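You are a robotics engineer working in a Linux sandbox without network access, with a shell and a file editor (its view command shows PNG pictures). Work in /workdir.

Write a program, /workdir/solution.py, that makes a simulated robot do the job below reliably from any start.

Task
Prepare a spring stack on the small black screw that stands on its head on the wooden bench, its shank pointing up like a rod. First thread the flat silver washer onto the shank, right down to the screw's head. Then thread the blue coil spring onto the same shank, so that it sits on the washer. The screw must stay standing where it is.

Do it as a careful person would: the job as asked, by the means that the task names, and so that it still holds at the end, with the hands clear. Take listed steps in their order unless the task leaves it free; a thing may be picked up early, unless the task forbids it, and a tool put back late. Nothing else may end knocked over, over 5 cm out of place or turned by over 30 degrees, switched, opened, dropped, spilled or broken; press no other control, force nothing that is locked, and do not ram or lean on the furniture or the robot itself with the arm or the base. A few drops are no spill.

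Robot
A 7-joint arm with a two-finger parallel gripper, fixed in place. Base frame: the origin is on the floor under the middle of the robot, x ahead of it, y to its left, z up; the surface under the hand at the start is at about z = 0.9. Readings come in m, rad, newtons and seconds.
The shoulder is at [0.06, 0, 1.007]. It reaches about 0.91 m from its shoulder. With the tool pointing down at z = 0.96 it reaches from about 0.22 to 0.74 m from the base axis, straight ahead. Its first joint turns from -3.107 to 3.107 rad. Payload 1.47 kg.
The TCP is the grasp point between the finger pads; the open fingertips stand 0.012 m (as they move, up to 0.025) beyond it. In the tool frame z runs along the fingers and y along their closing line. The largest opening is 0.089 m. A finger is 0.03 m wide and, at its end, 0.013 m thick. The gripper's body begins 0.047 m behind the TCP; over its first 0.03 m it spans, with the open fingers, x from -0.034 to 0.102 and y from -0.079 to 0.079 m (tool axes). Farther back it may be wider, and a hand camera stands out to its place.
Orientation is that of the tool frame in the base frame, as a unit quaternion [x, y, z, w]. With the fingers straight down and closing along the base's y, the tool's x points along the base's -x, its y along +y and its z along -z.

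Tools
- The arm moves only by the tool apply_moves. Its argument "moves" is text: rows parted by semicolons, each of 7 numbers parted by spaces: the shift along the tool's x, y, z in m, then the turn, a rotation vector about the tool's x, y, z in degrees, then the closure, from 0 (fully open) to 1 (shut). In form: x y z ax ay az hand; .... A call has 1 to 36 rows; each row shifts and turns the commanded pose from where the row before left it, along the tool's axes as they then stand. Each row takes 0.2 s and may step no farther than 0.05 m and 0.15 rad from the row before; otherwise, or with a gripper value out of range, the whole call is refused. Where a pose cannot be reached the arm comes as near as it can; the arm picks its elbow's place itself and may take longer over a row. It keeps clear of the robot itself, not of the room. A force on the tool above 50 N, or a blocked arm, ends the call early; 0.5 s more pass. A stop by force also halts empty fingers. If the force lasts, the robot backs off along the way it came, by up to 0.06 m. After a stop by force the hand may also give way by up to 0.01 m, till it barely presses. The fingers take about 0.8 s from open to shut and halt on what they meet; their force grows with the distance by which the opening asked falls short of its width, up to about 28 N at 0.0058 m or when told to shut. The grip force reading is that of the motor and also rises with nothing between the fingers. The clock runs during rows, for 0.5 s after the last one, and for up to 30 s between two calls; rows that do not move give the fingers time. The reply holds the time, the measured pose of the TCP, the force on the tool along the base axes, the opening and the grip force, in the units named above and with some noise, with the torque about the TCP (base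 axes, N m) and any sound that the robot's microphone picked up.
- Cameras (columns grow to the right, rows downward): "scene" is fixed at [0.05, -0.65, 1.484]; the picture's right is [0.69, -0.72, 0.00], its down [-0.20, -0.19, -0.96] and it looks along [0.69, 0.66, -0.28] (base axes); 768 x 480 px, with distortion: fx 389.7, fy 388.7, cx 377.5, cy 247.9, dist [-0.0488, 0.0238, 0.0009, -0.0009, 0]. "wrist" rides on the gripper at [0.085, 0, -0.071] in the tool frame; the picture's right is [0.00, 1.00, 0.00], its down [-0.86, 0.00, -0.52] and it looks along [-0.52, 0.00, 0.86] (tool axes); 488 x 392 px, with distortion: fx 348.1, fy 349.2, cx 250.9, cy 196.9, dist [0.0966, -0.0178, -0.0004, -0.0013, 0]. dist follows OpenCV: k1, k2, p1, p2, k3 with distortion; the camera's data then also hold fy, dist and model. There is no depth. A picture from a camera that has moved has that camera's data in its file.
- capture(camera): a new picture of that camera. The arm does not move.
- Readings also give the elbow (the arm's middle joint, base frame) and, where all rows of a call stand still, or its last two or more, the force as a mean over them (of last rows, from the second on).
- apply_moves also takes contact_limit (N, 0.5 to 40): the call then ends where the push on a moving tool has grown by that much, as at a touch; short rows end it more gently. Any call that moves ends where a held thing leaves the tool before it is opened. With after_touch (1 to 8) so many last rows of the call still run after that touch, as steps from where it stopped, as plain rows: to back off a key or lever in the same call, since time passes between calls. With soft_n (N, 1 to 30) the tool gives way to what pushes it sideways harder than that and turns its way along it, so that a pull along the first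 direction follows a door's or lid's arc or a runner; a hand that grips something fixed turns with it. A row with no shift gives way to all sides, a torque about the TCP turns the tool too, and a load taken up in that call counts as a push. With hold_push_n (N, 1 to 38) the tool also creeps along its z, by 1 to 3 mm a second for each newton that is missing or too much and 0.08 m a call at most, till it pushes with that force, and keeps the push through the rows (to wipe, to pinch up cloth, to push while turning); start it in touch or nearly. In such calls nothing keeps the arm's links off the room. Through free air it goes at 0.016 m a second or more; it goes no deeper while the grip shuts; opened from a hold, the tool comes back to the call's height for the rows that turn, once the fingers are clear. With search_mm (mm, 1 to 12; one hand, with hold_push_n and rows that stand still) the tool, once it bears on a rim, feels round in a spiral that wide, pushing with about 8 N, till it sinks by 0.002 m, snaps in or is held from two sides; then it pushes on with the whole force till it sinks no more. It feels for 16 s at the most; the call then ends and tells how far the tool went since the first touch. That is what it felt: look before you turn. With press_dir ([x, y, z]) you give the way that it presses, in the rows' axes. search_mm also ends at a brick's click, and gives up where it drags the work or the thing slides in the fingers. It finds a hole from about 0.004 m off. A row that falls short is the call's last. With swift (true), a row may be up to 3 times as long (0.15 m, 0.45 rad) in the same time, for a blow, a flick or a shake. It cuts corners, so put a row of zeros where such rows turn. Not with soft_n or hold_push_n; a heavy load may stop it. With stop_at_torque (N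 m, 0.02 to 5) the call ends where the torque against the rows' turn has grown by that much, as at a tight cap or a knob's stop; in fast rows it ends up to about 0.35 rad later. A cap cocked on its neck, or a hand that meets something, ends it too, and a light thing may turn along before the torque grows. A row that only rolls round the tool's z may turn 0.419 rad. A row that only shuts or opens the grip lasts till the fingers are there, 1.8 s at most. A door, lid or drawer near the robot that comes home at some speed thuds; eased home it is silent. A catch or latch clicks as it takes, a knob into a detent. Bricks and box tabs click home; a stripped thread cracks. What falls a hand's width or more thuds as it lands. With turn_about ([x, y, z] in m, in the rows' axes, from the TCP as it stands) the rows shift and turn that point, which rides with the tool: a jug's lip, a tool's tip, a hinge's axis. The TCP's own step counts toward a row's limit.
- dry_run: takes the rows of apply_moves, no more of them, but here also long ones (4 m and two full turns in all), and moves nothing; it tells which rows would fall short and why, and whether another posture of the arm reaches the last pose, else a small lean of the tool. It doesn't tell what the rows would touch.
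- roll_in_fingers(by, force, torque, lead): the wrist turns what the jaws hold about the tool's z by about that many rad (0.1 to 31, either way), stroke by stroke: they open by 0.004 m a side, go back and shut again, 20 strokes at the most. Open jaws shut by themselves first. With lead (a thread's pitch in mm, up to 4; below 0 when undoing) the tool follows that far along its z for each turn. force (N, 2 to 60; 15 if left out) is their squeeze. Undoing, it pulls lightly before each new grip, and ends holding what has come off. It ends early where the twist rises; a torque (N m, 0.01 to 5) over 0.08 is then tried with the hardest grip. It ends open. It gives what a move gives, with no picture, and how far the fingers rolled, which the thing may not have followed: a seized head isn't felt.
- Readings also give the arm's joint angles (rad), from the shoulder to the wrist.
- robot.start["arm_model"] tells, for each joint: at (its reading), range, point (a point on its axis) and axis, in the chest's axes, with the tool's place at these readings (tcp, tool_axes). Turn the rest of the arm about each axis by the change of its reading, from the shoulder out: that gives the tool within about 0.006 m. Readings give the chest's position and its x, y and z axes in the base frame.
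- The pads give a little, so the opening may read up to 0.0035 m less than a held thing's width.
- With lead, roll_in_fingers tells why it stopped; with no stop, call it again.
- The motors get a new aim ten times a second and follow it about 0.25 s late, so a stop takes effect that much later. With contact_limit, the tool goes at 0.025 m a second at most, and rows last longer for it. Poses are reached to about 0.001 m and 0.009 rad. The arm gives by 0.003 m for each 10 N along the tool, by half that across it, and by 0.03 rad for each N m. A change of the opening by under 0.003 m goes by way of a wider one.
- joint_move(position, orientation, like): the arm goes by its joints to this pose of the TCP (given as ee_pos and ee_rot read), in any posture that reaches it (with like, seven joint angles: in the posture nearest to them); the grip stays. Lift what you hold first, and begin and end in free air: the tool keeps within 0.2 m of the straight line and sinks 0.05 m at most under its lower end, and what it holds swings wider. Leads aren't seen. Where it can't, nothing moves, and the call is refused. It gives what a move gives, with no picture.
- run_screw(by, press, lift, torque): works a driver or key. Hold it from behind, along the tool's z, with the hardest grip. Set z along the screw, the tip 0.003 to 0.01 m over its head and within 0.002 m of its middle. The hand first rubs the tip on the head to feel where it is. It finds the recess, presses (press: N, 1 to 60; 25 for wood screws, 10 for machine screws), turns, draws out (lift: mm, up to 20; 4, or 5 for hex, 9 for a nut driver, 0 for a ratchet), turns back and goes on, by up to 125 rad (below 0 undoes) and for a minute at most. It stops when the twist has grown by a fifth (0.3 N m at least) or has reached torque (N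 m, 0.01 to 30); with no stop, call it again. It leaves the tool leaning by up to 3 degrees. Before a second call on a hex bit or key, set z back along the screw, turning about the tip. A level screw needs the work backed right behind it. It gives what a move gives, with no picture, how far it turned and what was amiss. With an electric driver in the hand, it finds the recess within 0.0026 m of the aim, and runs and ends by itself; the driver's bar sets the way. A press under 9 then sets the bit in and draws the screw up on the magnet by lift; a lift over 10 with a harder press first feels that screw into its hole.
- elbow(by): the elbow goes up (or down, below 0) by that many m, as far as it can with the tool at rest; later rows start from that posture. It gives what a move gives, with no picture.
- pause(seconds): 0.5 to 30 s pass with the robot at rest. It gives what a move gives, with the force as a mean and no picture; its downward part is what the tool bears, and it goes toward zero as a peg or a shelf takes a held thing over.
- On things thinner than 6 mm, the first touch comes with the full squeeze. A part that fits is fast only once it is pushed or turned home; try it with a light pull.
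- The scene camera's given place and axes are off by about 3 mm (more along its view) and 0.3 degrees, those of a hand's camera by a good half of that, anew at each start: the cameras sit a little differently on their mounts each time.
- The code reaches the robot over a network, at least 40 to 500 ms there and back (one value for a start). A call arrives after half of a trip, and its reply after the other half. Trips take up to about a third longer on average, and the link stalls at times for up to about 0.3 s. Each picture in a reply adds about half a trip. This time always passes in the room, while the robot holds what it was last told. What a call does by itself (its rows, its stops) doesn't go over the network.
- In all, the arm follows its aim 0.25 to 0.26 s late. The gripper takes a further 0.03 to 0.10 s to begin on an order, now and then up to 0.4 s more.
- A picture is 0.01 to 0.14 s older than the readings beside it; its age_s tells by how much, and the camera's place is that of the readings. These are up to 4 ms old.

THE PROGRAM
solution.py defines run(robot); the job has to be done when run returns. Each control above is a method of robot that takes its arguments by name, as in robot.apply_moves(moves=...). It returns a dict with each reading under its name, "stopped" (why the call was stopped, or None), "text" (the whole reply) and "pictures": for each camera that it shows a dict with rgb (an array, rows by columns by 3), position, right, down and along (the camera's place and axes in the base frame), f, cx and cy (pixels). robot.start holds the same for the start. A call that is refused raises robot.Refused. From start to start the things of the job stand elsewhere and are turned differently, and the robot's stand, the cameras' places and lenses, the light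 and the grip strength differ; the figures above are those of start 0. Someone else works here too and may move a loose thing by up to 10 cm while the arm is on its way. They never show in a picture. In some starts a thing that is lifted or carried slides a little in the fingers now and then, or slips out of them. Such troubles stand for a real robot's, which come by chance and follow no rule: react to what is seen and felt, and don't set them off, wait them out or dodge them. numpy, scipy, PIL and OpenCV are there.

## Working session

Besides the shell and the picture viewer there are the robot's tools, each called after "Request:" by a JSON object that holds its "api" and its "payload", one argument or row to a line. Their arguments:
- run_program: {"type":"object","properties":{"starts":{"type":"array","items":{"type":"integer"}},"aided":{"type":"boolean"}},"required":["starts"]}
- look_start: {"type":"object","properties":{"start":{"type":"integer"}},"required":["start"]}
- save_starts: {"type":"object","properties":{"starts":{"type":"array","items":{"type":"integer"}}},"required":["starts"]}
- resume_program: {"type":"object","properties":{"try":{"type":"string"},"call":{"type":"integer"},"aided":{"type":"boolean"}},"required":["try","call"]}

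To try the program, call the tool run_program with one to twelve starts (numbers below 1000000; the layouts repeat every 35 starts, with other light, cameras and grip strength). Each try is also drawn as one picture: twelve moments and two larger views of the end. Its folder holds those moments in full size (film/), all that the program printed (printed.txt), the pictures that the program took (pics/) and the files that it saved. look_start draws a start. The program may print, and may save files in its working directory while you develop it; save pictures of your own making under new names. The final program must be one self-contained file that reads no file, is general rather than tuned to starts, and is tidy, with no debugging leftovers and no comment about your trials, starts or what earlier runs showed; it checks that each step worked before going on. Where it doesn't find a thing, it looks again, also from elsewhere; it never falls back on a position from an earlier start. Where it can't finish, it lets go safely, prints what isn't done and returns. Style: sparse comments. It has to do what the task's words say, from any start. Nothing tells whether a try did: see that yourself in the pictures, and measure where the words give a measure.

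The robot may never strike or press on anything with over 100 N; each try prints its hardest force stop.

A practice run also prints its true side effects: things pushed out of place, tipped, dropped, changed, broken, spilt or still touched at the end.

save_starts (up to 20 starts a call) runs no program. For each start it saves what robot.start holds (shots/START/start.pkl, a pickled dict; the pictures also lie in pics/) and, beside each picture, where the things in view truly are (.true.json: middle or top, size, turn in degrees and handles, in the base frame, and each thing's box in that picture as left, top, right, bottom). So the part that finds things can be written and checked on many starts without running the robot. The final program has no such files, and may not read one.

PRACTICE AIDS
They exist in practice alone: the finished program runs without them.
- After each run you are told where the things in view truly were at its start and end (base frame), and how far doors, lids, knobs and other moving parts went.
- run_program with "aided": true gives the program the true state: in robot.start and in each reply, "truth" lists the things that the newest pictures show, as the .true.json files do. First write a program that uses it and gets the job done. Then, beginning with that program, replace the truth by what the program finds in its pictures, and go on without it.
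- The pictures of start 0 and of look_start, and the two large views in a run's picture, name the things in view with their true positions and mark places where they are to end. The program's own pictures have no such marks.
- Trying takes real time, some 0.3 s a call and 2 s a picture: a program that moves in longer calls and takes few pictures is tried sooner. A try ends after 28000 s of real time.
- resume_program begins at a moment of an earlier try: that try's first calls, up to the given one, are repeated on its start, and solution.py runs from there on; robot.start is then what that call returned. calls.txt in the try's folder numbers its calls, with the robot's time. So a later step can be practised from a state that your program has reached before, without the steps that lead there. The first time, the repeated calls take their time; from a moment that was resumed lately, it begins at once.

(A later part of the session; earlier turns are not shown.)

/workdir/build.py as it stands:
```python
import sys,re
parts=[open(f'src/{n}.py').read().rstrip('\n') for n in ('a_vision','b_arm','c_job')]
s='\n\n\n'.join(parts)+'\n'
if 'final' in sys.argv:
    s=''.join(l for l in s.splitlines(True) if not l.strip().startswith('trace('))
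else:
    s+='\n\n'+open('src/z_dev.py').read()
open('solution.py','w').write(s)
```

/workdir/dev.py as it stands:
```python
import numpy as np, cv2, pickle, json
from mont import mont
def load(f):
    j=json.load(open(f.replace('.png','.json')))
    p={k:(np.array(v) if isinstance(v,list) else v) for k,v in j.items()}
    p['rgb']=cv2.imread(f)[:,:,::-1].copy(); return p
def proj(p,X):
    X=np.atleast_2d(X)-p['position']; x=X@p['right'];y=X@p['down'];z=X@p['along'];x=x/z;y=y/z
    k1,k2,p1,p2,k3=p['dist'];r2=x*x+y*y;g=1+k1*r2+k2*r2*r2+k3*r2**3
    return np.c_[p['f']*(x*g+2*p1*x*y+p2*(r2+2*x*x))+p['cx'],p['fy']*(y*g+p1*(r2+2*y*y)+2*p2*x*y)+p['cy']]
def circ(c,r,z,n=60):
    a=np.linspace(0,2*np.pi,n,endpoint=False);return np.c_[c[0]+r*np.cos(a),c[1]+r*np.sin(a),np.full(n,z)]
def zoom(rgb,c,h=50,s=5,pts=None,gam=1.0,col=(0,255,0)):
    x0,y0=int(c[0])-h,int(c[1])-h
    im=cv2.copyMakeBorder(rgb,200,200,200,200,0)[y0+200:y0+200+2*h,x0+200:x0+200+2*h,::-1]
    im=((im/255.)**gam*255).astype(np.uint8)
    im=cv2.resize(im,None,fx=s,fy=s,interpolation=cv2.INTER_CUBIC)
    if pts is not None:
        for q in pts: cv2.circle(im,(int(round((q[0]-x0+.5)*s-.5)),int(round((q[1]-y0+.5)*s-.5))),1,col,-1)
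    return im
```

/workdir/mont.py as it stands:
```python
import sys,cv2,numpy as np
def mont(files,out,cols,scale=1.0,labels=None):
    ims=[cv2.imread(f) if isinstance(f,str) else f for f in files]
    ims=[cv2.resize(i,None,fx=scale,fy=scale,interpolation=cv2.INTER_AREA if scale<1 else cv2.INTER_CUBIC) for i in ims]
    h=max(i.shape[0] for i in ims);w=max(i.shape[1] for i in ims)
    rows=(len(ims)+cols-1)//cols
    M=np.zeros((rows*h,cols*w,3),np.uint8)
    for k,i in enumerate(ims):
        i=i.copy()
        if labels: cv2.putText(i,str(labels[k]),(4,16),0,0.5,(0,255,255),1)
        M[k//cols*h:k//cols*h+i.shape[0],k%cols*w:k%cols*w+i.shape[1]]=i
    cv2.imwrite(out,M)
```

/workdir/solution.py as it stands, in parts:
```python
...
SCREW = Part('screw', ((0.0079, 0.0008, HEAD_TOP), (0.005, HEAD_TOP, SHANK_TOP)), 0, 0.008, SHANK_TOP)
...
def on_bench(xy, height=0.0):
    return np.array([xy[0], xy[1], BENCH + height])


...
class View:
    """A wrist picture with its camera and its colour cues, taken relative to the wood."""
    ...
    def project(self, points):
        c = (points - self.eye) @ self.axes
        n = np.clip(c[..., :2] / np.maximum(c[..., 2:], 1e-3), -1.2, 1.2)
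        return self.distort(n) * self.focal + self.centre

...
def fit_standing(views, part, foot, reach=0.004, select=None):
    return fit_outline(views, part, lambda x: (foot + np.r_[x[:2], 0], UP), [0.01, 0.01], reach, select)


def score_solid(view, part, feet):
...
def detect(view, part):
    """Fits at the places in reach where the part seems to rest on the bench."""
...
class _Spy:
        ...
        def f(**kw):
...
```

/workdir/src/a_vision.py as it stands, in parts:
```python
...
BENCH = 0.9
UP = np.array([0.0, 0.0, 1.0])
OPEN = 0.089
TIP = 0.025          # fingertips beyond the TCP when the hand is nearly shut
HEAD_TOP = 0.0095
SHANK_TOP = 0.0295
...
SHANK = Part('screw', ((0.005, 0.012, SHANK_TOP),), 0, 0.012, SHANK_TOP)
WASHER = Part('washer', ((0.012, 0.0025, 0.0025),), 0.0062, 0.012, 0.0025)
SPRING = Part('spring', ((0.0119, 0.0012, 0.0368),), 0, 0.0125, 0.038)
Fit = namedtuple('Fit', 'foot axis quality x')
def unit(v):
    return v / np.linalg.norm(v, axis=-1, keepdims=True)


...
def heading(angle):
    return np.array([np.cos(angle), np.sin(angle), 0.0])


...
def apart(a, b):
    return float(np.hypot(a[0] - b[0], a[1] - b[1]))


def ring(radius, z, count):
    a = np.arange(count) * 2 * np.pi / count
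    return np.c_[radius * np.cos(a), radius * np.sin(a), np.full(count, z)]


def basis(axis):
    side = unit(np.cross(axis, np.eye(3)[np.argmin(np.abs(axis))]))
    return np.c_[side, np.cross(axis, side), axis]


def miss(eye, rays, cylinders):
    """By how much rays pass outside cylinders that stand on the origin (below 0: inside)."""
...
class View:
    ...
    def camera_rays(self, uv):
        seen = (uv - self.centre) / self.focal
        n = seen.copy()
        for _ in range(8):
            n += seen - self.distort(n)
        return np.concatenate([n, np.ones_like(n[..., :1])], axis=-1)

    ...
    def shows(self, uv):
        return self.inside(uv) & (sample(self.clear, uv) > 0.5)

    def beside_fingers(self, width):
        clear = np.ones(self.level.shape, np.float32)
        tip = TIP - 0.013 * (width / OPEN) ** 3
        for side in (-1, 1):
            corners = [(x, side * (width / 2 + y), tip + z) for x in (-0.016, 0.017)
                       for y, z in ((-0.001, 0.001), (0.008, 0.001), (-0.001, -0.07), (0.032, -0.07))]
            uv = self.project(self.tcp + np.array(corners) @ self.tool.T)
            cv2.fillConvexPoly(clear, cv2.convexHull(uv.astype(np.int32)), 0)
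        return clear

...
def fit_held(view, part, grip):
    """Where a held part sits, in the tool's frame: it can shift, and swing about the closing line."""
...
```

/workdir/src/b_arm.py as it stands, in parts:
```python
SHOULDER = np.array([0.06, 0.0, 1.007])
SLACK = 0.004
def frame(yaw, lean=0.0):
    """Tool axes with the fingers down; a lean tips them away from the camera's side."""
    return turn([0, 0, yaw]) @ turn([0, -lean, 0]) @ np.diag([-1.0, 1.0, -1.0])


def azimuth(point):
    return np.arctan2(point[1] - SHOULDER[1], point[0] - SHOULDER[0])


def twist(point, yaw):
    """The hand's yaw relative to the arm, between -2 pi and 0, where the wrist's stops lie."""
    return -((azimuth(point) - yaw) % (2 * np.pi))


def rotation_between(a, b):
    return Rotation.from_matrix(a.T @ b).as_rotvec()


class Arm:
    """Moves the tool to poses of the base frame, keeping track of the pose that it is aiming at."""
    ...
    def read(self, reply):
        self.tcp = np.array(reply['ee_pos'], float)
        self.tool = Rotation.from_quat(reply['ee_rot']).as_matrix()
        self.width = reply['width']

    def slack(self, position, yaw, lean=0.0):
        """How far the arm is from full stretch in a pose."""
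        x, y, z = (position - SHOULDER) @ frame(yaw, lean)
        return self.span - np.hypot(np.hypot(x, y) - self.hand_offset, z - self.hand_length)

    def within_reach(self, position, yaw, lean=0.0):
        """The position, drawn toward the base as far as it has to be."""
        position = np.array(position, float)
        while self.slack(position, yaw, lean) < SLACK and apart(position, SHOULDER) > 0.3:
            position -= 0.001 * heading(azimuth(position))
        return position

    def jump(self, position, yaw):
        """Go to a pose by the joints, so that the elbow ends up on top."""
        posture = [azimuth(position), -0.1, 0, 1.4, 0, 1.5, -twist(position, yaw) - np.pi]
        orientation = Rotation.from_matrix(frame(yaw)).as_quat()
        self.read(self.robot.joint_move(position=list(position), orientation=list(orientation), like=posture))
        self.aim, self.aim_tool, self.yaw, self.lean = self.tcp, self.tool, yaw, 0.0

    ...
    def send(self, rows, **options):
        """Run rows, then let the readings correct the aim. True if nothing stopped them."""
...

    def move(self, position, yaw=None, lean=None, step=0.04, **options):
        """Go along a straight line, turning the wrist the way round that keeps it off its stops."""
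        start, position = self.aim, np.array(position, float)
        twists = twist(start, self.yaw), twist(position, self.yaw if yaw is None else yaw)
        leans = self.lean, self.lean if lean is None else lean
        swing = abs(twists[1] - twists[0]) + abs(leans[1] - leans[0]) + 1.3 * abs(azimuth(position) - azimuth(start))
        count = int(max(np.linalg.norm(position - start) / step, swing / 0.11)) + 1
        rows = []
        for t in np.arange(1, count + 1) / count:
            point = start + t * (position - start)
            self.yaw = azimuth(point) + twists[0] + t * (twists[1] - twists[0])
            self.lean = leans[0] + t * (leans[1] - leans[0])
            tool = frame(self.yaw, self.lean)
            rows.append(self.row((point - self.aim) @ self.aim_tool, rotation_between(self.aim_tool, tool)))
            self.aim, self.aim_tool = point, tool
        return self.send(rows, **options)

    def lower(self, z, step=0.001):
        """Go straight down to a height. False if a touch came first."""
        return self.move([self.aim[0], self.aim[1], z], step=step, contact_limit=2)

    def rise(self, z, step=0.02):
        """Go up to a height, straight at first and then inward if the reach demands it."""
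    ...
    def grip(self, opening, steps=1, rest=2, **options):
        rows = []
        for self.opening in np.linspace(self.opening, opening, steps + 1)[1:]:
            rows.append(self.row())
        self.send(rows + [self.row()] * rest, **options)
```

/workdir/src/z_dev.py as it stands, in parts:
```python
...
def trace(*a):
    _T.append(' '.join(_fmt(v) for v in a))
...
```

```bash
cd /workdir && cat runs/007_start0/trace.txt | cut -c1-210; echo; head -70 runs/007_start1/trace.txt | cut -c1-210
```

```text
  pic 0 call 2 t 1.9000 [469.9, -0.3, 1220.5]
  pic 1 call 4 t 5.9000 [422.0, 204.2, 1219.9]
  pic 2 call 6 t 9.8000 [290.5, 368.9, 1218.9]
stance 0.7452 -0.6000 0.0000
  pic 3 call 9 t 17.3000 [600.1, 145.8, 1037.8] ('washer', [0.52, 0.284, 0.901], 0) ('cap sc', [0.598, 0.149, 0.915], 0) ('die sp', [0.499, 0.166, 0.919], 0)
stance 0.4774 -4.7301 0.0000
  pic 4 call 13 t 29.2000 [520.3, 282.3, 1040.3] ('washer', [0.52, 0.284, 0.901], 0) ('cap sc', [0.598, 0.149, 0.915], 0) ('die sp', [0.499, 0.166, 0.919], 0)
stance 0.2221 -3.7770 0.0000
  pic 5 call 16 t 34.9000 [520.6, 284.0, 958.1] ('washer', [0.52, 0.284, 0.901], 0) ('cap sc', [0.598, 0.149, 0.915], 0) ('die sp', [0.499, 0.166, 0.919], 0)
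pick washer [519.2, 284.0, 900.0] 1.0000
  pic 6 call 18 t 37.0000 [518.6, 282.7, 937.4] ('washer', [0.52, 0.284, 0.901], 0) ('cap sc', [0.598, 0.149, 0.915], 0) ('die sp', [0.499, 0.166, 0.919], 0)
pick washer [519.1, 283.8, 900.0] 0.9266
  STOP call 21 stopped in row 7: the force on the tool changed by as much as was asked; the commanded pos [519.9, 284.1, 924.3] [0.3, -0.2, 1.0] 0.0383
grasp [520.5, 284.2, 925.3] 0.0239
  pic 7 call 24 t 46.2000 [520.5, 284.2, 925.3] ('washer', [0.52, 0.284, 0.901], 0) ('cap sc', [0.598, 0.149, 0.915], 0) ('die sp', [0.499, 0.166, 0.919], 0)
held [-2.2, 0.5, 26.0] [-1.6, 0.5, 25.3] 0.0099 0.6290
stance 0.1526 -0.6000 0.0000
  pic 8 call 29 t 59.9000 [598.4, 146.1, 983.8] ('washer', [0.598, 0.147, 0.96], 0) ('cap sc', [0.598, 0.149, 0.915], 0) ('die sp', [0.499, 0.166, 0.919], 0)
held [-3.6, -1.2, 27.3] [-1.8, -1.2, 25.3] 0.0574 0.8387
screw [599.1, 146.7, 900.0] 1.0000
  pic 9 call 31 t 62.3000 [597.1, 148.9, 962.7] ('washer', [0.597, 0.149, 0.939], 0) ('cap sc', [0.598, 0.149, 0.915], 0) ('die sp', [0.499, 0.166, 0.919], 0)
held [-4.2, -1.5, 27.6] [-2.1, -1.5, 25.3] 0.0551 0.7903
off [0.1, -0.0, 32.2]
in True [0.0, 0.2, 24.8]
  STOP call 34 stopped in row 21: the force on the tool changed by as much as was asked; the commanded po [598.0, 149.3, 935.1] [-0.4, 0.4, 0.3] 0.0239
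seat [0.4, 0.5, 9.8]
  pic 10 call 37 t 76.8000 [597.6, 149.9, 983.8] ('washer', [0.598, 0.149, 0.911], 0) ('cap sc', [0.598, 0.149, 0.915], 0) ('die sp', [0.499, 0.166, 0.919], 0)
seated washer [-0.2, 0.7, 9.5] 0.5578
stance 1.0906 -1.0765 0.0000
  pic 11 call 41 t 82.8000 [498.6, 163.5, 1039.6] ('washer', [0.598, 0.149, 0.911], 0) ('cap sc', [0.598, 0.149, 0.915], 0) ('die sp', [0.499, 0.166, 0.919], 0)
stance 0.1340 -0.7588 0.0000
  pic 12 call 44 t 88.7000 [501.0, 162.3, 994.0] ('washer', [0.598, 0.149, 0.911], 0) ('cap sc', [0.598, 0.149, 0.915], 0) ('die sp', [0.499, 0.166, 0.919], 0)
pick spring [499.8, 163.6, 900.0] 1.0000
  pic 13 call 46 t 90.8000 [499.5, 162.9, 973.5] ('washer', [0.598, 0.149, 0.911], 0) ('cap sc', [0.598, 0.149, 0.915], 0) ('die sp', [0.499, 0.166, 0.919], 0)
pick spring [500.2, 163.6, 900.0] 0.9760
grasp [499.9, 163.7, 934.5] 0.0241
  pic 14 call 50 t 97.8000 [499.9, 163.7, 934.5] ('washer', [0.598, 0.149, 0.911], 0) ('cap sc', [0.598, 0.149, 0.915], 0) ('die sp', [0.499, 0.164, 0.919], 0)
held [2.9, -1.3, 29.8] [-0.9, -1.3, 34.5] 0.0592 0.8850
stance 0.1462 -0.9177 0.0000
  pic 15 call 55 t 105.9000 [599.2, 147.5, 993.8] ('washer', [0.598, 0.149, 0.911], 0) ('cap sc', [0.598, 0.149, 0.915], 0) ('die sp', [0.598, 0.148, 0.978], 0)
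held [-5.0, -1.4, 38.8] [-1.5, -1.4, 34.5] 0.1078 0.6750
screw [598.7, 146.5, 900.0] 0.8333
  pic 16 call 57 t 108.3000 [599.2, 149.3, 972.4] ('washer', [0.598, 0.149, 0.911], 0) ('cap sc', [0.598, 0.149, 0.915], 0) ('die sp', [0.598, 0.15, 0.957], 0)
held [3.7, -1.4, 28.3] [-1.3, -1.5, 34.5] 0.1115 0.7950
off [0.1, 0.8, 33.0]
in True [0.5, 0.1, 24.8]
  STOP call 60 stopped in row 19: the force on the tool changed by as much as was asked; the commanded po [599.1, 147.9, 946.9] [-0.5, -0.4, 0.7] 0.0241
seat [0.6, -0.6, 12.4]
  pic 17 call 63 t 122.8000 [598.9, 148.5, 997.3] ('washer', [0.598, 0.149, 0.911], 0) ('cap sc', [0.598, 0.149, 0.915], 0) ('die sp', [0.598, 0.149, 0.931], 0)
seated spring [0.3, -0.0, 12.0] 0.9548

  pic 0 call 2 t 1.9000 [470.0, -0.2, 1219.8]
  pic 1 call 4 t 5.4000 [423.5, 205.3, 1220.6]
  pic 2 call 6 t 9.3000 [291.1, 366.9, 1221.5]
  pic 3 call 8 t 13.9000 [470.2, -0.8, 1218.7] ('washer', [0.654, 0.305, 0.901], 0) ('cap sc', [0.66, 0.254, 0.915], 0) ('die sp', [0.511, 0.08, 0.919], 0)
  pic 4 call 10 t 17.2000 [422.1, 204.7, 1220.4] ('washer', [0.654, 0.305, 0.901], 0) ('cap sc', [0.66, 0.254, 0.915], 0) ('die sp', [0.511, 0.08, 0.919], 0)
  pic 5 call 12 t 21.1000 [290.9, 368.7, 1221.0] ('washer', [0.654, 0.305, 0.901], 0) ('cap sc', [0.66, 0.254, 0.915], 0) ('die sp', [0.511, 0.08, 0.919], 0)
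  pic 6 call 14 t 27.1000 [423.8, -204.7, 1220.2] ('washer', [0.654, 0.305, 0.901], 0) ('cap sc', [0.66, 0.254, 0.915], 0) ('die sp', [0.511, 0.08, 0.919], 0)
  pic 7 call 16 t 31.9000 [320.0, -0.5, 1220.9] ('washer', [0.654, 0.305, 0.901], 0) ('cap sc', [0.66, 0.254, 0.915], 0) ('die sp', [0.511, 0.08, 0.919], 0)
  pic 8 call 18 t 35.9000 [287.1, 140.1, 1221.5] ('washer', [0.654, 0.305, 0.901], 0) ('cap sc', [0.66, 0.254, 0.915], 0) ('die sp', [0.511, 0.08, 0.919], 0)
  pic 9 call 20 t 39.3000 [198.7, 250.5, 1220.0] ('washer', [0.654, 0.305, 0.901], 0) ('cap sc', [0.66, 0.254, 0.915], 0) ('die sp', [0.511, 0.08, 0.919], 0)
  pic 10 call 22 t 46.1000 [289.0, -139.1, 1219.3] ('washer', [0.654, 0.305, 0.901], 0) ('cap sc', [0.66, 0.254, 0.915], 0) ('die sp', [0.511, 0.08, 0.919], 0)
  pic 11 call 24 t 50.7000 [588.8, -0.4, 1219.8] ('washer', [0.654, 0.305, 0.901], 0) ('cap sc', [0.66, 0.254, 0.915], 0) ('die sp', [0.511, 0.08, 0.919], 0)
  pic 12 call 26 t 55.2000 [525.1, 251.1, 1219.9] ('washer', [0.654, 0.305, 0.901], 0) ('cap sc', [0.66, 0.254, 0.915], 0) ('die sp', [0.511, 0.08, 0.919], 0)
stance 2.7115 -0.6000 0.0000
  pic 13 call 28 t 62.1000 [660.3, 256.6, 1040.0] ('washer', [0.654, 0.305, 0.901], 0) ('cap sc', [0.66, 0.254, 0.915], 0) ('die sp', [0.511, 0.08, 0.919], 0)
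stance 1.8118 -5.5243 0.0000
  pic 14 call 31 t 75.0000 [644.3, 302.0, 1040.2] ('washer', [0.654, 0.305, 0.901], 0) ('cap sc', [0.66, 0.254, 0.915], 0) ('die sp', [0.511, 0.08, 0.919], 0)
stance 0.0408 -5.3655 0.0000
  pic 15 call 34 t 80.2000 [654.0, 306.5, 956.9] ('washer', [0.654, 0.305, 0.901], 0) ('cap sc', [0.66, 0.254, 0.915], 0) ('die sp', [0.511, 0.08, 0.919], 0)
pick washer [653.8, 306.7, 900.0] 0.8938
  pic 16 call 36 t 82.5000 [654.1, 306.9, 938.3] ('washer', [0.654, 0.305, 0.901], 0) ('cap sc', [0.66, 0.254, 0.915], 0) ('die sp', [0.511, 0.08, 0.919], 0)
pick washer [654.2, 307.2, 900.0] 0.7898
  STOP call 39 stopped in row 9: the force on the tool changed by as much as was asked; the commanded pos [653.6, 307.3, 924.3] [0.6, 0.0, 0.4] 0.0376
grasp [653.8, 307.4, 925.1] 0.0239
  pic 17 call 42 t 93.0000 [653.8, 307.4, 925.1] ('washer', [0.653, 0.305, 0.901], 0) ('cap sc', [0.66, 0.254, 0.915], 0) ('die sp', [0.511, 0.08, 0.919], 0)
held [2.5, 0.2, 22.2] [-0.0, 0.2, 25.1] 0.0083 0.7194
stance 0.0735 -0.7588 0.0000
  STOP call 45 stopped in row 27: the held thing left the tool; the commanded pose is now the measured on [655.6, 274.7, 1019.3] [0.1, -0.2, -0.8] 0.0161
retry washer
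  pic 18 call 49 t 113.2000 [591.1, 273.2, 1140.2] ('washer', [0.657, 0.284, 0.901], 0) ('cap sc', [0.66, 0.254, 0.915], 0) ('die sp', [0.511, 0.08, 0.919], 0)
stance 0.0986 -5.2066 0.0000
  pic 19 call 52 t 126.0000 [651.8, 282.9, 1040.7] ('washer', [0.657, 0.284, 0.901], 0) ('cap sc', [0.66, 0.254, 0.915], 0) ('die sp', [0.511, 0.08, 0.919], 0)
stance 0.2523 -1.7119 0.0000
  pic 20 call 55 t 137.7000 [656.1, 285.5, 958.3] ('washer', [0.657, 0.284, 0.901], 0) ('cap sc', [0.66, 0.254, 0.915], 0) ('die sp', [0.511, 0.08, 0.919], 0)
pick washer [657.6, 284.7, 900.0] 0.9809
  pic 21 call 57 t 140.2000 [657.6, 284.5, 938.8] ('washer', [0.657, 0.284, 0.901], 0) ('cap sc', [0.66, 0.254, 0.915], 0) ('die sp', [0.511, 0.08, 0.919], 0)
pick washer [657.6, 284.2, 900.0] 0.7931
  STOP call 60 stopped in row 8: the force on the tool changed by as much as was asked; the commanded pos [657.1, 284.9, 924.5] [0.2, 0.6, 0.2] 0.0380
grasp [656.8, 284.9, 925.2] 0.0233
  pic 22 call 63 t 150.8000 [656.8, 284.9, 925.2] ('washer', [0.657, 0.284, 0.901], 0) ('cap sc', [0.66, 0.254, 0.915], 0) ('die sp', [0.511, 0.08, 0.919], 0)
held [-0.8, 1.0, 24.3] [-1.6, 1.0, 25.2] 0.0356 0.5969
stance 0.0472 -0.9177 0.0000
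  STOP call 67 stopped in row 3: the held thing left the tool; the commanded pose is now the measured one [656.5, 255.6, 994.4] [-0.3, 0.4, -0.5] 0.0164
retry washer
  pic 23 call 72 t 167.9000 [597.8, 256.7, 1137.8] ('washer', [0.444, 0.412, 0.901], 0) ('cap sc', [0.66, 0.254, 0.915], 0) ('die sp', [0.511, 0.08, 0.919], 0)
  pic 24 call 74 t 173.2000 [598.0, 256.6, 1139.1] ('washer', [0.444, 0.412, 0.901], 0) ('cap sc', [0.66, 0.254, 0.915], 0) ('die sp', [0.511, 0.08, 0.919], 0)
  pic 25 call 76 t 179.4000 [469.0, 0.6, 1218.8] ('washer', [0.444, 0.412, 0.901], 0) ('cap sc', [0.66, 0.254, 0.915], 0) ('die sp', [0.511, 0.08, 0.919], 0)
  pic 26 call 78 t 182.7000 [422.5, 205.6, 1218.2] ('washer', [0.444, 0.412, 0.901], 0) ('cap sc', [0.66, 0.254, 0.915], 0) ('die sp', [0.511, 0.08, 0.919], 0)
stance 6.8779 -3.3004 0.0000
  pic 27 call 80 t 191.7000 [442.7, 415.1, 1039.2] ('washer', [0.444, 0.412, 0.901], 0) ('cap sc', [0.66, 0.254, 0.915], 0) ('die sp', [0.511, 0.08, 0.919], 0)
stance 7.5931 -3.1416 0.0000
  pic 28 call 83 t 196.8000 [444.9, 412.5, 956.6] ('washer', [0.444, 0.412, 0.901], 0) ('cap sc', [0.66, 0.254, 0.915], 0) ('die sp', [0.511, 0.08, 0.919], 0)
pick washer [444.3, 412.5, 900.0] 0.7987
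  pic 29 call 85 t 198.8000 [444.7, 411.6, 936.8] ('washer', [0.444, 0.412, 0.901], 0) ('cap sc', [0.66, 0.254, 0.915], 0) ('die sp', [0.511, 0.08, 0.919], 0)
pick washer [444.3, 412.0, 900.0] 0.6818
  STOP call 88 stopped in row 7: the force on the tool changed by as much as was asked; the commanded pos [444.3, 412.7, 926.0] [0.6, 0.2, 1.4] 0.0377
grasp [444.7, 412.3, 927.9] 0.0152
retry washer
  pic 30 call 95 t 220.6000 [444.2, 411.7, 1141.0] ('washer', [0.449, 0.41, 0.901], 0) ('cap sc', [0.66, 0.254, 0.915], 0) ('die sp', [0.511, 0.08, 0.919], 0)
stance 6.6891 -3.3004 0.0000
  pic 31 call 97 t 229.0000 [446.8, 410.0, 1040.7] ('washer', [0.449, 0.41, 0.901], 0) ('cap sc', [0.66, 0.254, 0.915], 0) ('die sp', [0.511, 0.08, 0.919], 0)
stance 6.8854 -3.3004 0.0000
  pic 32 call 99 t 233.0000 [448.2, 410.5, 958.6] ('washer', [0.449, 0.41, 0.901], 0) ('cap sc', [0.66, 0.254, 0.915], 0) ('die sp', [0.511, 0.08, 0.919], 0)
pick washer [448.7, 410.7, 900.0] 0.7421
  pic 33 call 101 t 235.3000 [447.9, 410.7, 937.2] ('washer', [0.449, 0.41, 0.901], 0) ('cap sc', [0.66, 0.254, 0.915], 0) ('die sp', [0.511, 0.08, 0.919], 0)
pick washer [448.3, 410.3, 900.0] 0.6250
  STOP call 104 stopped in row 7: the force on the tool changed by as much as was asked; the commanded pos [448.0, 410.2, 926.0] [-0.3, 0.5, 0.8] 0.0375
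grasp [447.9, 410.9, 927.6] 0.0153
retry washer
  pic 34 call 111 t 256.5000 [448.9, 411.3, 1139.3] ('washer', [0.443, 0.419, 0.901], 0) ('cap sc', [0.66, 0.254, 0.915], 0) ('die sp', [0.511, 0.08, 0.919], 0)
```

View /workdir/runs/007_start1/film.png

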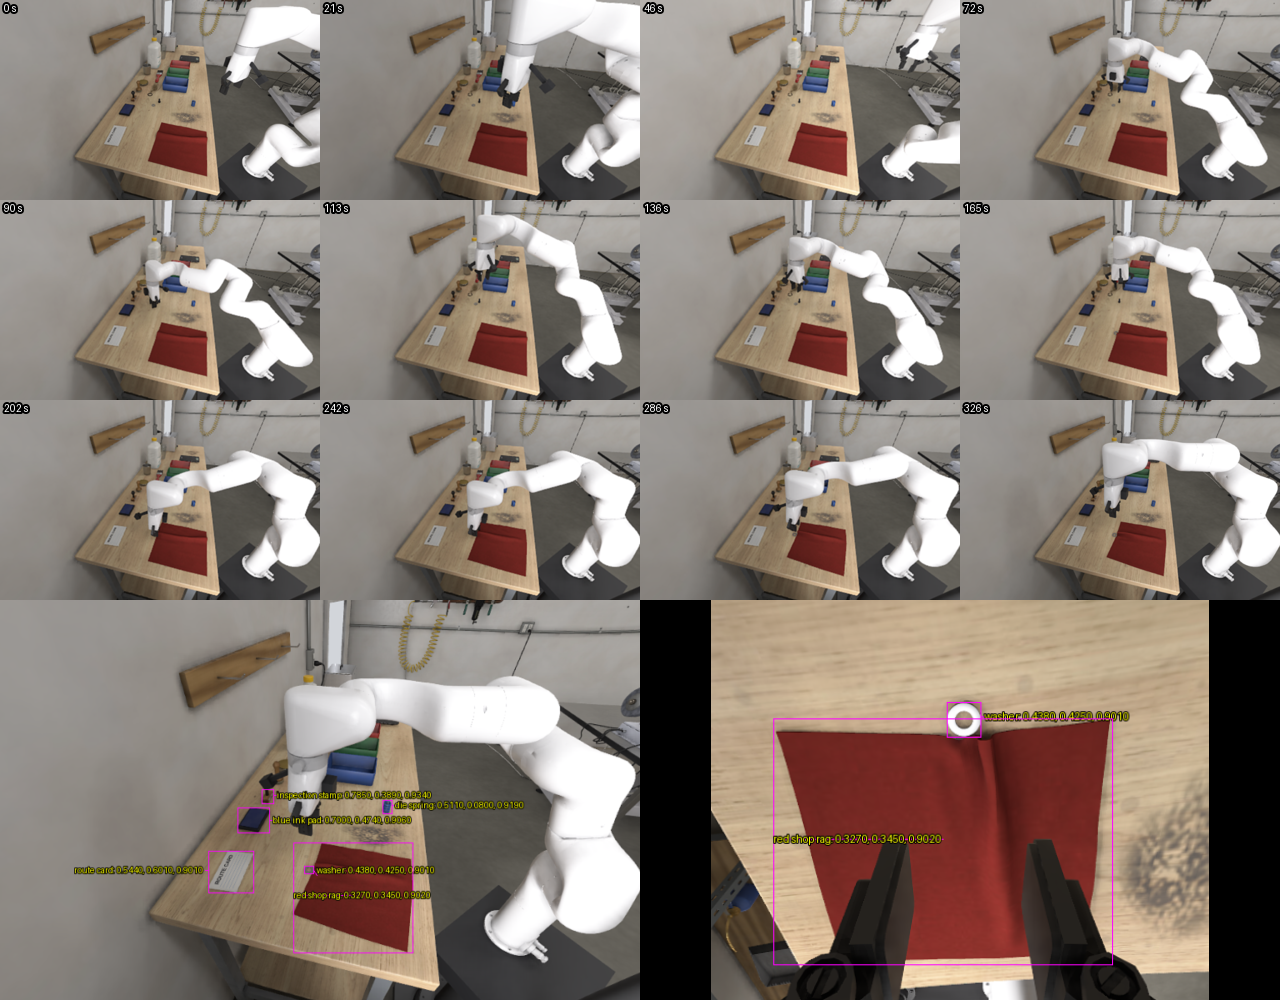

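```bash
cd /workdir && cat > lg.py <<'E'
import sys,pickle,glob,time,json
sys.path.insert(0,'/workdir')
from solution import *
from dev import zoom,mont
np.set_printoptions(precision=2,suppress=True,linewidth=200)
def log(run): return pickle.load(open(glob.glob(f'/workdir/runs/{run}/log.pkl')[0],'rb'))
def view(e): return View(e[1]['pictures']['wrist'],np.array(e[2]['ee_pos']),Rotation.from_quat(e[2]['ee_rot']).as_matrix(),e[2]['width'])
def rgb(e): return e[1]['pictures']['wrist']['rgb']
def sheet(run,idx,cols=4,scale=0.8,out='v/a.png'):
    L=log(run);mont([rgb(L[i])[:,:,::-1].copy() for i in idx],out,cols,scale,idx)
E
python - <<'E'
from lg import *
L=log('007_start1')
sheet('007_start1',[0,1,2,12,13,14],3,0.9)
for i in (0,1,2,12,13):
    v=view(L[i]);f=on_bench((.66,.254))
    print(i,v.project(f),score_solid(v,SCREW,f[None]),fit_standing([v],SCREW,f).quality,[(x.foot,x.quality) for x in detect(v,SCREW)])
E
```

```text
0 [554.38  83.59] [-0.7] 0.0 []
1 [308.83 242.7 ] [-0.7] 0.40540540540540543 []
2 [109.56 291.54] [-0.7] 1.0 []
12 [373.66  89.65] [0.68] 1.0 [(array([0.66, 0.26, 0.9 ]), np.float64(1.0))]
13 [245.56 141.14] [0.91] 1.0 [(array([0.66, 0.26, 0.9 ]), np.float64(1.0))]
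```

View /workdir/v/a.png

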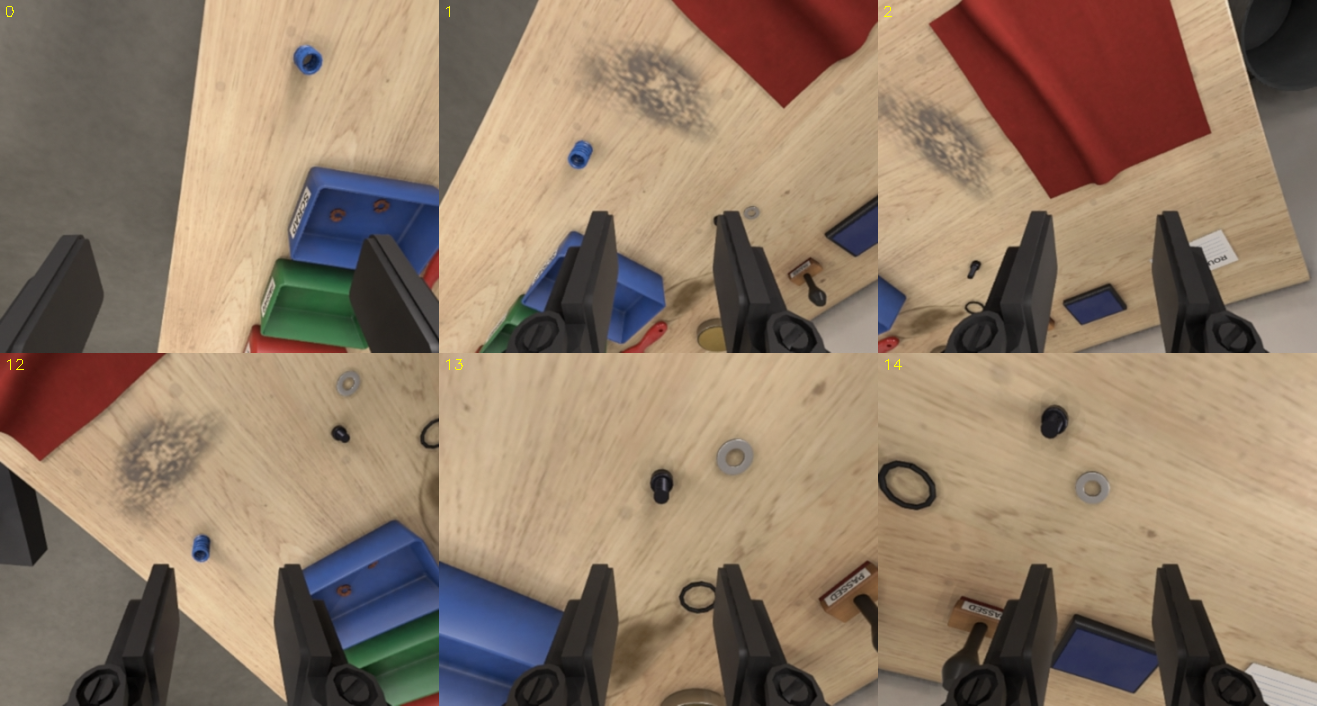

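```bash
cd /workdir && python - <<'E'
s=open('src/b_arm.py').read()
a=s.index("    def move(");b=s.index("    def lower(")
s=s[:a]+'''    def path(self, start, goal, yaw, lean, step):
        """Poses along a straight line, turning the wrist the way round that keeps it off its stops."""
        first = np.array([*start, twist(start, self.yaw), self.lean])
        last = np.array([*goal, twist(goal, yaw), lean])
        swing = np.abs(last - first)[3:].sum() + 1.3 * abs(azimuth(goal) - azimuth(start))
        count = int(max(np.linalg.norm(goal - start) / step, swing / 0.11)) + 1
        return [(pose[:3], azimuth(pose) + pose[3], pose[4]) for pose in np.linspace(first, last, count + 1)[1:]]

    def move(self, position, yaw=None, lean=None, step=0.04, **options):
        rows = []
        for point, self.yaw, self.lean in self.path(self.aim, np.array(position), self.yaw if yaw is None else yaw,
                                                    self.lean if lean is None else lean, step):
            tool = frame(self.yaw, self.lean)
            rows.append(self.row((point - self.aim) @ self.aim_tool, rotation_between(self.aim_tool, tool)))
            self.aim, self.aim_tool = point, tool
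        return self.send(rows, **options)

'''+s[b:]
open('src/b_arm.py','w').write(s)
s=open('src/a_vision.py').read()
s=s.replace("((-0.001, 0.001), (0.008, 0.001), (-0.001, -0.07), (0.032, -0.07))","((-0.001, 0.001), (0.008, 0.001), (-0.001, -0.07), (0.027, -0.07))")
open('src/a_vision.py','w').write(s)
E
cat > src/c_job.py <<'E'
TRAVEL = BENCH + 0.14
SPREAD = 0.038       # opening around a part
SQUEEZE = 0.016      # opening asked for while holding one
ASIDE = 0.045        # distance from the screw at which a held part is lined up
GRASPS = {WASHER: TIP, SPRING: 0.032}
SEATS = {WASHER: HEAD_TOP, SPRING: HEAD_TOP + WASHER.height}


class Unfinished(Exception):
    pass


def hand_points(opening, margin):
    """Points on the outside of the fingers and under the gripper's body, in the tool's frame."""
    points = []
    for z in np.arange(TIP + margin / 2, -0.047, -0.009):
        outer = opening / 2 + 0.013 + 0.4 * max(TIP - z, 0) + margin
        half = 0.015 + margin
        edge = [(x, outer) for x in np.linspace(-half, half, 6)]
        edge += [(x, y) for x in (-half, 0, half) for y in np.linspace(opening / 2, outer, 3, endpoint=False)]
        points += [(x, side * y, z) for x, y in edge for side in (-1, 1)]
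    points += [(x, y, -0.047 + margin / 3) for x in np.linspace(-0.034 - margin, 0.102 + margin, 10)
               for y in np.linspace(-0.079 - margin, 0.079 + margin, 11)]
    return np.array(points)


class Job:
    def __init__(self, robot):
        self.robot = robot
        self.arm = Arm(robot)
        self.views = []
        self.hints = {SCREW: [], WASHER: [], SPRING: []}
        self.screw = None
        self.stacked = []
        self.held = None
        self.grip = None

    def look(self, search=True):
        """Take a wrist picture, and note where loose parts seem to be."""
        picture = self.robot.capture(camera='wrist')['pictures']['wrist']
        view = View(picture, self.arm.tcp, self.arm.tool, self.arm.width)
        self.views.append(view)
        for part, hints in self.hints.items():
            if search and part not in self.stacked and not (part is SCREW and self.stacked):
                fits = detect(view, part)
                older = [hint for hint in hints if all(apart(hint.foot, fit.foot) > 0.02 for fit in fits)]
                hints[:] = sorted(fits + older, key=lambda fit: -fit.quality)
        return view

    def clutter(self, points, ignoring):
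        """For each point: 0 if some picture looks through it to bare bench, 1 if taken, little if unseen."""
        flat = np.maximum(points.reshape(-1, 3), [-9, -9, BENCH + 0.002])
        cost = np.full(len(flat), 0.01)
        for view in self.views[:6] + self.views[6:][-14:]:
            doubtful = np.flatnonzero(cost)
            uv = view.project(flat[doubtful])
            shown = view.shows(uv)
            column, row = np.rint(uv[shown]).astype(int).T
            cost[doubtful[shown]] = view.clutter[row, column]
        for part, hints in self.hints.items():
            for hint in hints:
                if hint.quality > 0.75 and apart(hint.foot, ignoring) > 0.015:
                    near = np.linalg.norm(flat[:, :2] - hint.foot[:2], axis=1) < 0.014
                    cost[near & (flat[:, 2] < BENCH + part.height + 0.002)] = 1
        return cost.reshape(points.shape[:-1])

    def stance(self, foot, stops, liked, leans=(0.0,), shifts=(0.0,)):
        """The yaw, lean and shift along its heading with which the hand has most room at a spot and can see it.

        stops lists the TCP's places there as (distance along the heading, height); liked is the best yaw.
        """
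        arm = self.arm
        options = [(azimuth(foot) + angle, lean, shift) for angle in np.linspace(-0.55, 0.55 - 2 * np.pi, 33)
                   for lean in leans for shift in shifts]
        places = np.array([[on_bench(foot, height) + (along + shift) * heading(yaw) for along, height in stops]
                           for yaw, _, shift in options])
        usable = [k for k, (yaw, lean, _) in enumerate(options)
                  if all(arm.slack(place + 0.01 * UP, yaw, lean) > SLACK for place in places[k])]
        if not usable:
            return None
        options, places = [options[k] for k in usable], places[usable]
        yaws, leans, shifts = np.transpose(options)
        tools = np.array([frame(yaw, lean) for yaw, lean, _ in options])
        cost = 0.08 * np.abs(twist(foot, yaws) - twist(foot, liked)) + 2 * leans + 30 * np.abs(shifts)
        sight = np.array([(0.085 * t, y, TIP - 0.12 * t) for t in np.linspace(0.25, 0.8, 12) for y in (-0.01, 0, 0.01)])
        for points, weight in ((hand_points(SPREAD, 0.002), 3), (hand_points(SPREAD, 0.008), 0.8),
                               (hand_points(SPREAD, 0.018), 0.2), (sight, 0.7)):
            spread = places[:, :, None] + np.einsum('kij,nj->kni', tools, points)[:, None]
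            count = self.clutter(spread, foot).sum(axis=(1, 2))
            cost += weight * (np.minimum(count, 2) / 2 + count / 40)
        trace('stance', cost.min(), twist(foot, options[cost.argmin()][0]), twist(foot, liked), *options[cost.argmin()][1:])
        return options[cost.argmin()]

    def fly(self, position, yaw, lean=0.0, opening=SPREAD):
        """Take the empty hand to a pose, passing over everything on the bench."""
        arm = self.arm
        position = arm.within_reach(position, yaw, lean)
        if apart(arm.aim, position) > 0.02 or abs(twist(position, yaw) - twist(arm.aim, arm.yaw)) > 0.1:
            arm.rise(TRAVEL)
            arm.opening = opening
            arm.move(arm.within_reach([*position[:2], max(position[2], TRAVEL)], yaw, lean), yaw, lean)
        if np.linalg.norm(arm.aim - position) > 0.002 or arm.opening != opening:
            arm.opening = opening
            arm.move(position, yaw, lean, step=0.02)

    def vantages(self, last):
        """Poses from which to search: first about a part's last place, then over the whole bench."""
        if last is not None:
            for angle in (-0.6, -2.7):
                yield on_bench(last, 0.22), azimuth(last) + angle
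        for radius, bearings, angle in ((0.47, (0.15, 0.6), -0.6), (0.33, (0.3,), -0.6), (0.47, (1.0, -0.3), -0.9),
                                        (0.55, (-0.1, 0.35, 0.8), -2.4), (0.3, (1.0, 0.0), -1.6)):
            for bearing in bearings:
                yield on_bench(SHOULDER + radius * heading(bearing), 0.32), bearing + angle

    def survey(self):
        poses = list(self.vantages(None))[:3]
        self.arm.jump(*poses[0])
        for pose in poses:
            self.fly(*pose, opening=OPEN)
            self.look()

    def locate(self, part, last=None):
        """The part's foot on the bench, confirmed from close by."""
        vantages = self.vantages(last)
        hints = self.hints[part]
        for _ in range(30):
            if not hints:
                pose = next(vantages, None)
                if pose is None:
                    break
                self.fly(*pose, opening=OPEN)
                self.look()
                continue
            spot = hints.pop(0).foot
            yaw, _, _ = self.stance(spot, [(0, 0.05)], self.arm.yaw) or (azimuth(spot) - 0.6, 0, 0)
            self.fly(on_bench(spot, TRAVEL - BENCH), yaw, opening=OPEN)
            self.look()
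            for hint in hints:
                if apart(hint.foot, spot) < 0.02 and hint.quality > 0.7:
                    return hint.foot
            hints[:] = [hint for hint in hints if apart(hint.foot, spot) > 0.02]
        raise Unfinished('the %s was not found' % part.name)

    def holding(self):
        return 0.0205 < self.arm.width < 0.027

    def threading_stance(self, part, liked, leans):
        return self.stance(self.screw, [(0, SEATS[part] + GRASPS[part]), (ASIDE, SHANK_TOP + GRASPS[part])], liked, leans)

    def pick(self, part, foot):
        """Grasp a part that rests on the bench. False if it has gone or the grasp failed."""
        arm = self.arm
        height = GRASPS[part]
        away = foot - self.screw
        plan = self.threading_stance(part, np.arctan2(away[1], away[0]), (0.0,))
        liked = azimuth(foot) + twist(self.screw, plan[0]) if plan else arm.yaw
        if part is WASHER:
            stance = self.stance(foot, [(0, height)], liked, shifts=(0, -0.007, 0.007))
        else:
            stance = self.stance(foot, [(0, height)], liked, leans=(0, 0.12, 0.24))
        if stance is None:
            raise Unfinished('the %s is out of reach' % part.name)
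        yaw, lean, shift = stance
        shift = shift * heading(yaw)
        self.fly(on_bench(foot, TIP + part.height + 0.03) + shift, yaw, lean)
        for gap in (0.01, None):
            fit = fit_standing([self.look(gap is not None)], part, foot, 0.006)
            trace('pick', part.name, fit.foot, fit.quality)
            if fit.quality < 0.5 or apart(fit.foot, foot) > 0.01:
                return False
            foot = fit.foot
            if gap:
                arm.move(arm.within_reach(on_bench(foot, TIP + part.height + gap) + shift, yaw, lean), step=0.01)
        if part is WASHER:
            # It is thin, so the fingertips have to bear on the bench while they close.
            arm.move(on_bench(foot, height + 0.003) + shift, step=0.003, contact_limit=2)
            if arm.lower(BENCH + height - 0.006, 0.0007) or arm.tcp[2] > BENCH + height + 0.004:
                return False
            arm.grip(SPREAD, hold_push_n=3)
            arm.grip(SQUEEZE, 6, hold_push_n=3)
        else:
            if not arm.move(on_bench(foot, height), step=0.004, contact_limit=2):
                return False
            arm.grip(SQUEEZE, 6)
        trace('grasp', arm.tcp, arm.width)
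        if not self.holding():
            return False
        self.held, self.hints[part] = part, []
        self.grip = Fit((foot - arm.tcp) @ arm.tool, UP @ frame(arm.yaw, arm.lean), 1.0, None)
        return True

    def check_grip(self, view):
        fit = fit_held(view, self.held, self.grip)
        eye = (view.eye - view.tcp) @ view.tool
        foot = eye + (fit.foot - eye) * (self.grip.foot[2] - eye[2]) / (fit.foot[2] - eye[2])
        trace('held', fit.foot, foot, np.arctan2(fit.axis[0], -fit.axis[2]), fit.quality)
        if fit.quality > 0.4:
            self.grip = Fit(foot, self.grip.axis, fit.quality, None)

    def hand_for(self, point, yaw=None):
        """The TCP that puts the held part's foot at a point."""
        return point - frame(self.arm.yaw if yaw is None else yaw, self.arm.lean) @ self.grip.foot

    def carry(self, point, yaw):
        """Bring the held part's foot to a point, no higher above the bench than the way there needs."""
        arm = self.arm
        origin = arm.aim
        body = np.r_[hand_points(0.025, 0.008), self.grip.foot + ring(0.018, 0.004, 12)]
        goal = self.hand_for(point, yaw)
        for clearance in (0.012, 0.04, 0.075, 0.1):
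            level = self.hand_for(on_bench(point, clearance))[2]
            start, end = (arm.within_reach([*p[:2], level], y, arm.lean) for p, y in ((origin, arm.yaw), (goal, yaw)))
            swept = np.array([p + body @ frame(y, lean).T for p, y, lean in arm.path(start, end, yaw, arm.lean, 0.008)])
            swept = swept[np.linalg.norm(swept[..., :2] - origin[:2], axis=-1) > 0.022]
            if (self.clutter(swept, origin) > 0.5).sum() < 3:
                break
        trace('carry', clearance)
        return arm.rise(level, 0.01) and arm.move(end, yaw, step=0.016) and arm.move(goal, step=0.01)

    def fit_screw(self, view):
        """Fit as much of the screw as the stacked washer and the held part leave in sight."""
        frame_held = view.tool @ basis(self.grip.axis)
        eye = (view.eye - view.tcp - view.tool @ self.grip.foot) @ frame_held
        base, top = view.project(np.array([self.screw, self.screw + SHANK_TOP * UP]))

        def in_sight(view, uv, normal, in_hole):
            keep = miss(eye, view.camera_rays(uv) @ view.axes.T @ frame_held, self.held.cylinders) > 0.003
            return keep & (normal @ unit(top - base) > -0.3) if self.stacked else keep
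        return fit_standing([view], SHANK if self.stacked else SCREW, self.screw, 0.005, in_sight)

    def thread(self, part):
        """Lower the held part over the shank to its seat and let go. False if it didn't get there."""
        arm = self.arm
        seat = SEATS[part]
        stance = self.threading_stance(part, azimuth(self.screw) + twist(arm.aim, arm.yaw), (arm.lean,))
        if stance is None:
            raise Unfinished('the screw is out of reach')
        yaw = stance[0]
        if not self.carry(on_bench(self.screw, SHANK_TOP + 0.008) + ASIDE * heading(yaw), yaw):
            return False
        for attempt in range(5):
            view = self.look(False)
            self.check_grip(view)
            fit = self.fit_screw(view)
            trace('screw', fit.foot, fit.quality)
            if fit.quality > 0.6:
                self.screw = fit.foot
            elif attempt == 0:
                return False
            if attempt == 0:
                if not arm.move(self.hand_for(on_bench(self.screw, SHANK_TOP + 0.008)), step=0.012):
                    return False
                continue
            arm.move(self.hand_for(on_bench(self.screw, SHANK_TOP + 0.003)), step=0.003)
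            trace('off', arm.tcp + arm.tool @ self.grip.foot - self.screw)
            if self.holding():
                arm.lower(self.hand_for(on_bench(self.screw, seat - 0.004))[2], 0.0008)
            depth = (arm.tcp + arm.tool @ self.grip.foot)[2] - BENCH
            trace('seat', arm.tcp + arm.tool @ self.grip.foot - self.screw)
            if not self.holding():
                return False
            if depth < seat + 0.008:
                self.release()
                return True
            arm.move(self.hand_for(on_bench(self.screw, SHANK_TOP + 0.008)), step=0.004)
        return False

    def release(self):
        self.arm.grip(SPREAD, 6)
        self.held = None
        self.arm.rise(self.arm.aim[2] + 0.05, 0.008)

    def is_seated(self, part):
        view = self.look(False)
        fit = fit_standing([view], part, self.screw + SEATS[part] * UP, 0.005)
        trace('seated', part.name, fit.foot - self.screw, fit.quality)
        return fit.quality > 0.4 and apart(fit.foot, self.screw) < 0.005

    def stack(self, part):
        arm = self.arm
        last = None
        for _ in range(8):
            last = self.locate(part, last)
            if self.pick(part, last):
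                self.thread(part)
                last = arm.tcp
            if self.held and self.holding():
                raise Unfinished('still holding')
            if self.held or apart(arm.tcp, self.screw) > 0.02:
                self.release()
            if apart(arm.tcp, self.screw) < 0.02 and self.is_seated(part):
                self.stacked.append(part)
                return
            trace('retry', part.name)
            self.hints[part] = [hint for hint in self.hints[part] if apart(hint.foot, last) > 0.02]
        raise Unfinished('the %s is not on the screw' % part.name)

    def work(self):
        self.survey()
        self.screw = self.locate(SCREW)
        self.stack(WASHER)
        self.stack(SPRING)


def run(robot):
    job = Job(robot)
    try:
        job.work()
        print('The washer and the spring are on the screw.')
    except (Unfinished, robot.Refused) as reason:
        print('Not done:', reason)
    job.arm.rise(TRAVEL + 0.04)
E
python build.py
cat > summ.py <<'E'
import sys,glob,re
pat=sys.argv[2] if len(sys.argv)>2 else 'left the|retry|seat|carry|grasp'
for d in sorted(glob.glob(f'runs/{sys.argv[1]}*'),key=lambda d:int(d.split('start')[1].split('_')[0])):
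    print('==',d,open(d+'/printed.txt').read().strip().replace('\n',' | ')[-200:])
    try:
        for l in open(d+'/trace.txt'):
            if re.search(pat,l): print('  ',re.sub(r"; the commanded.*?\[",' [',l.strip()).replace("'",'').replace(', ',' ')[:200])
    except FileNotFoundError: pass
E
```

```text
(no output)
```

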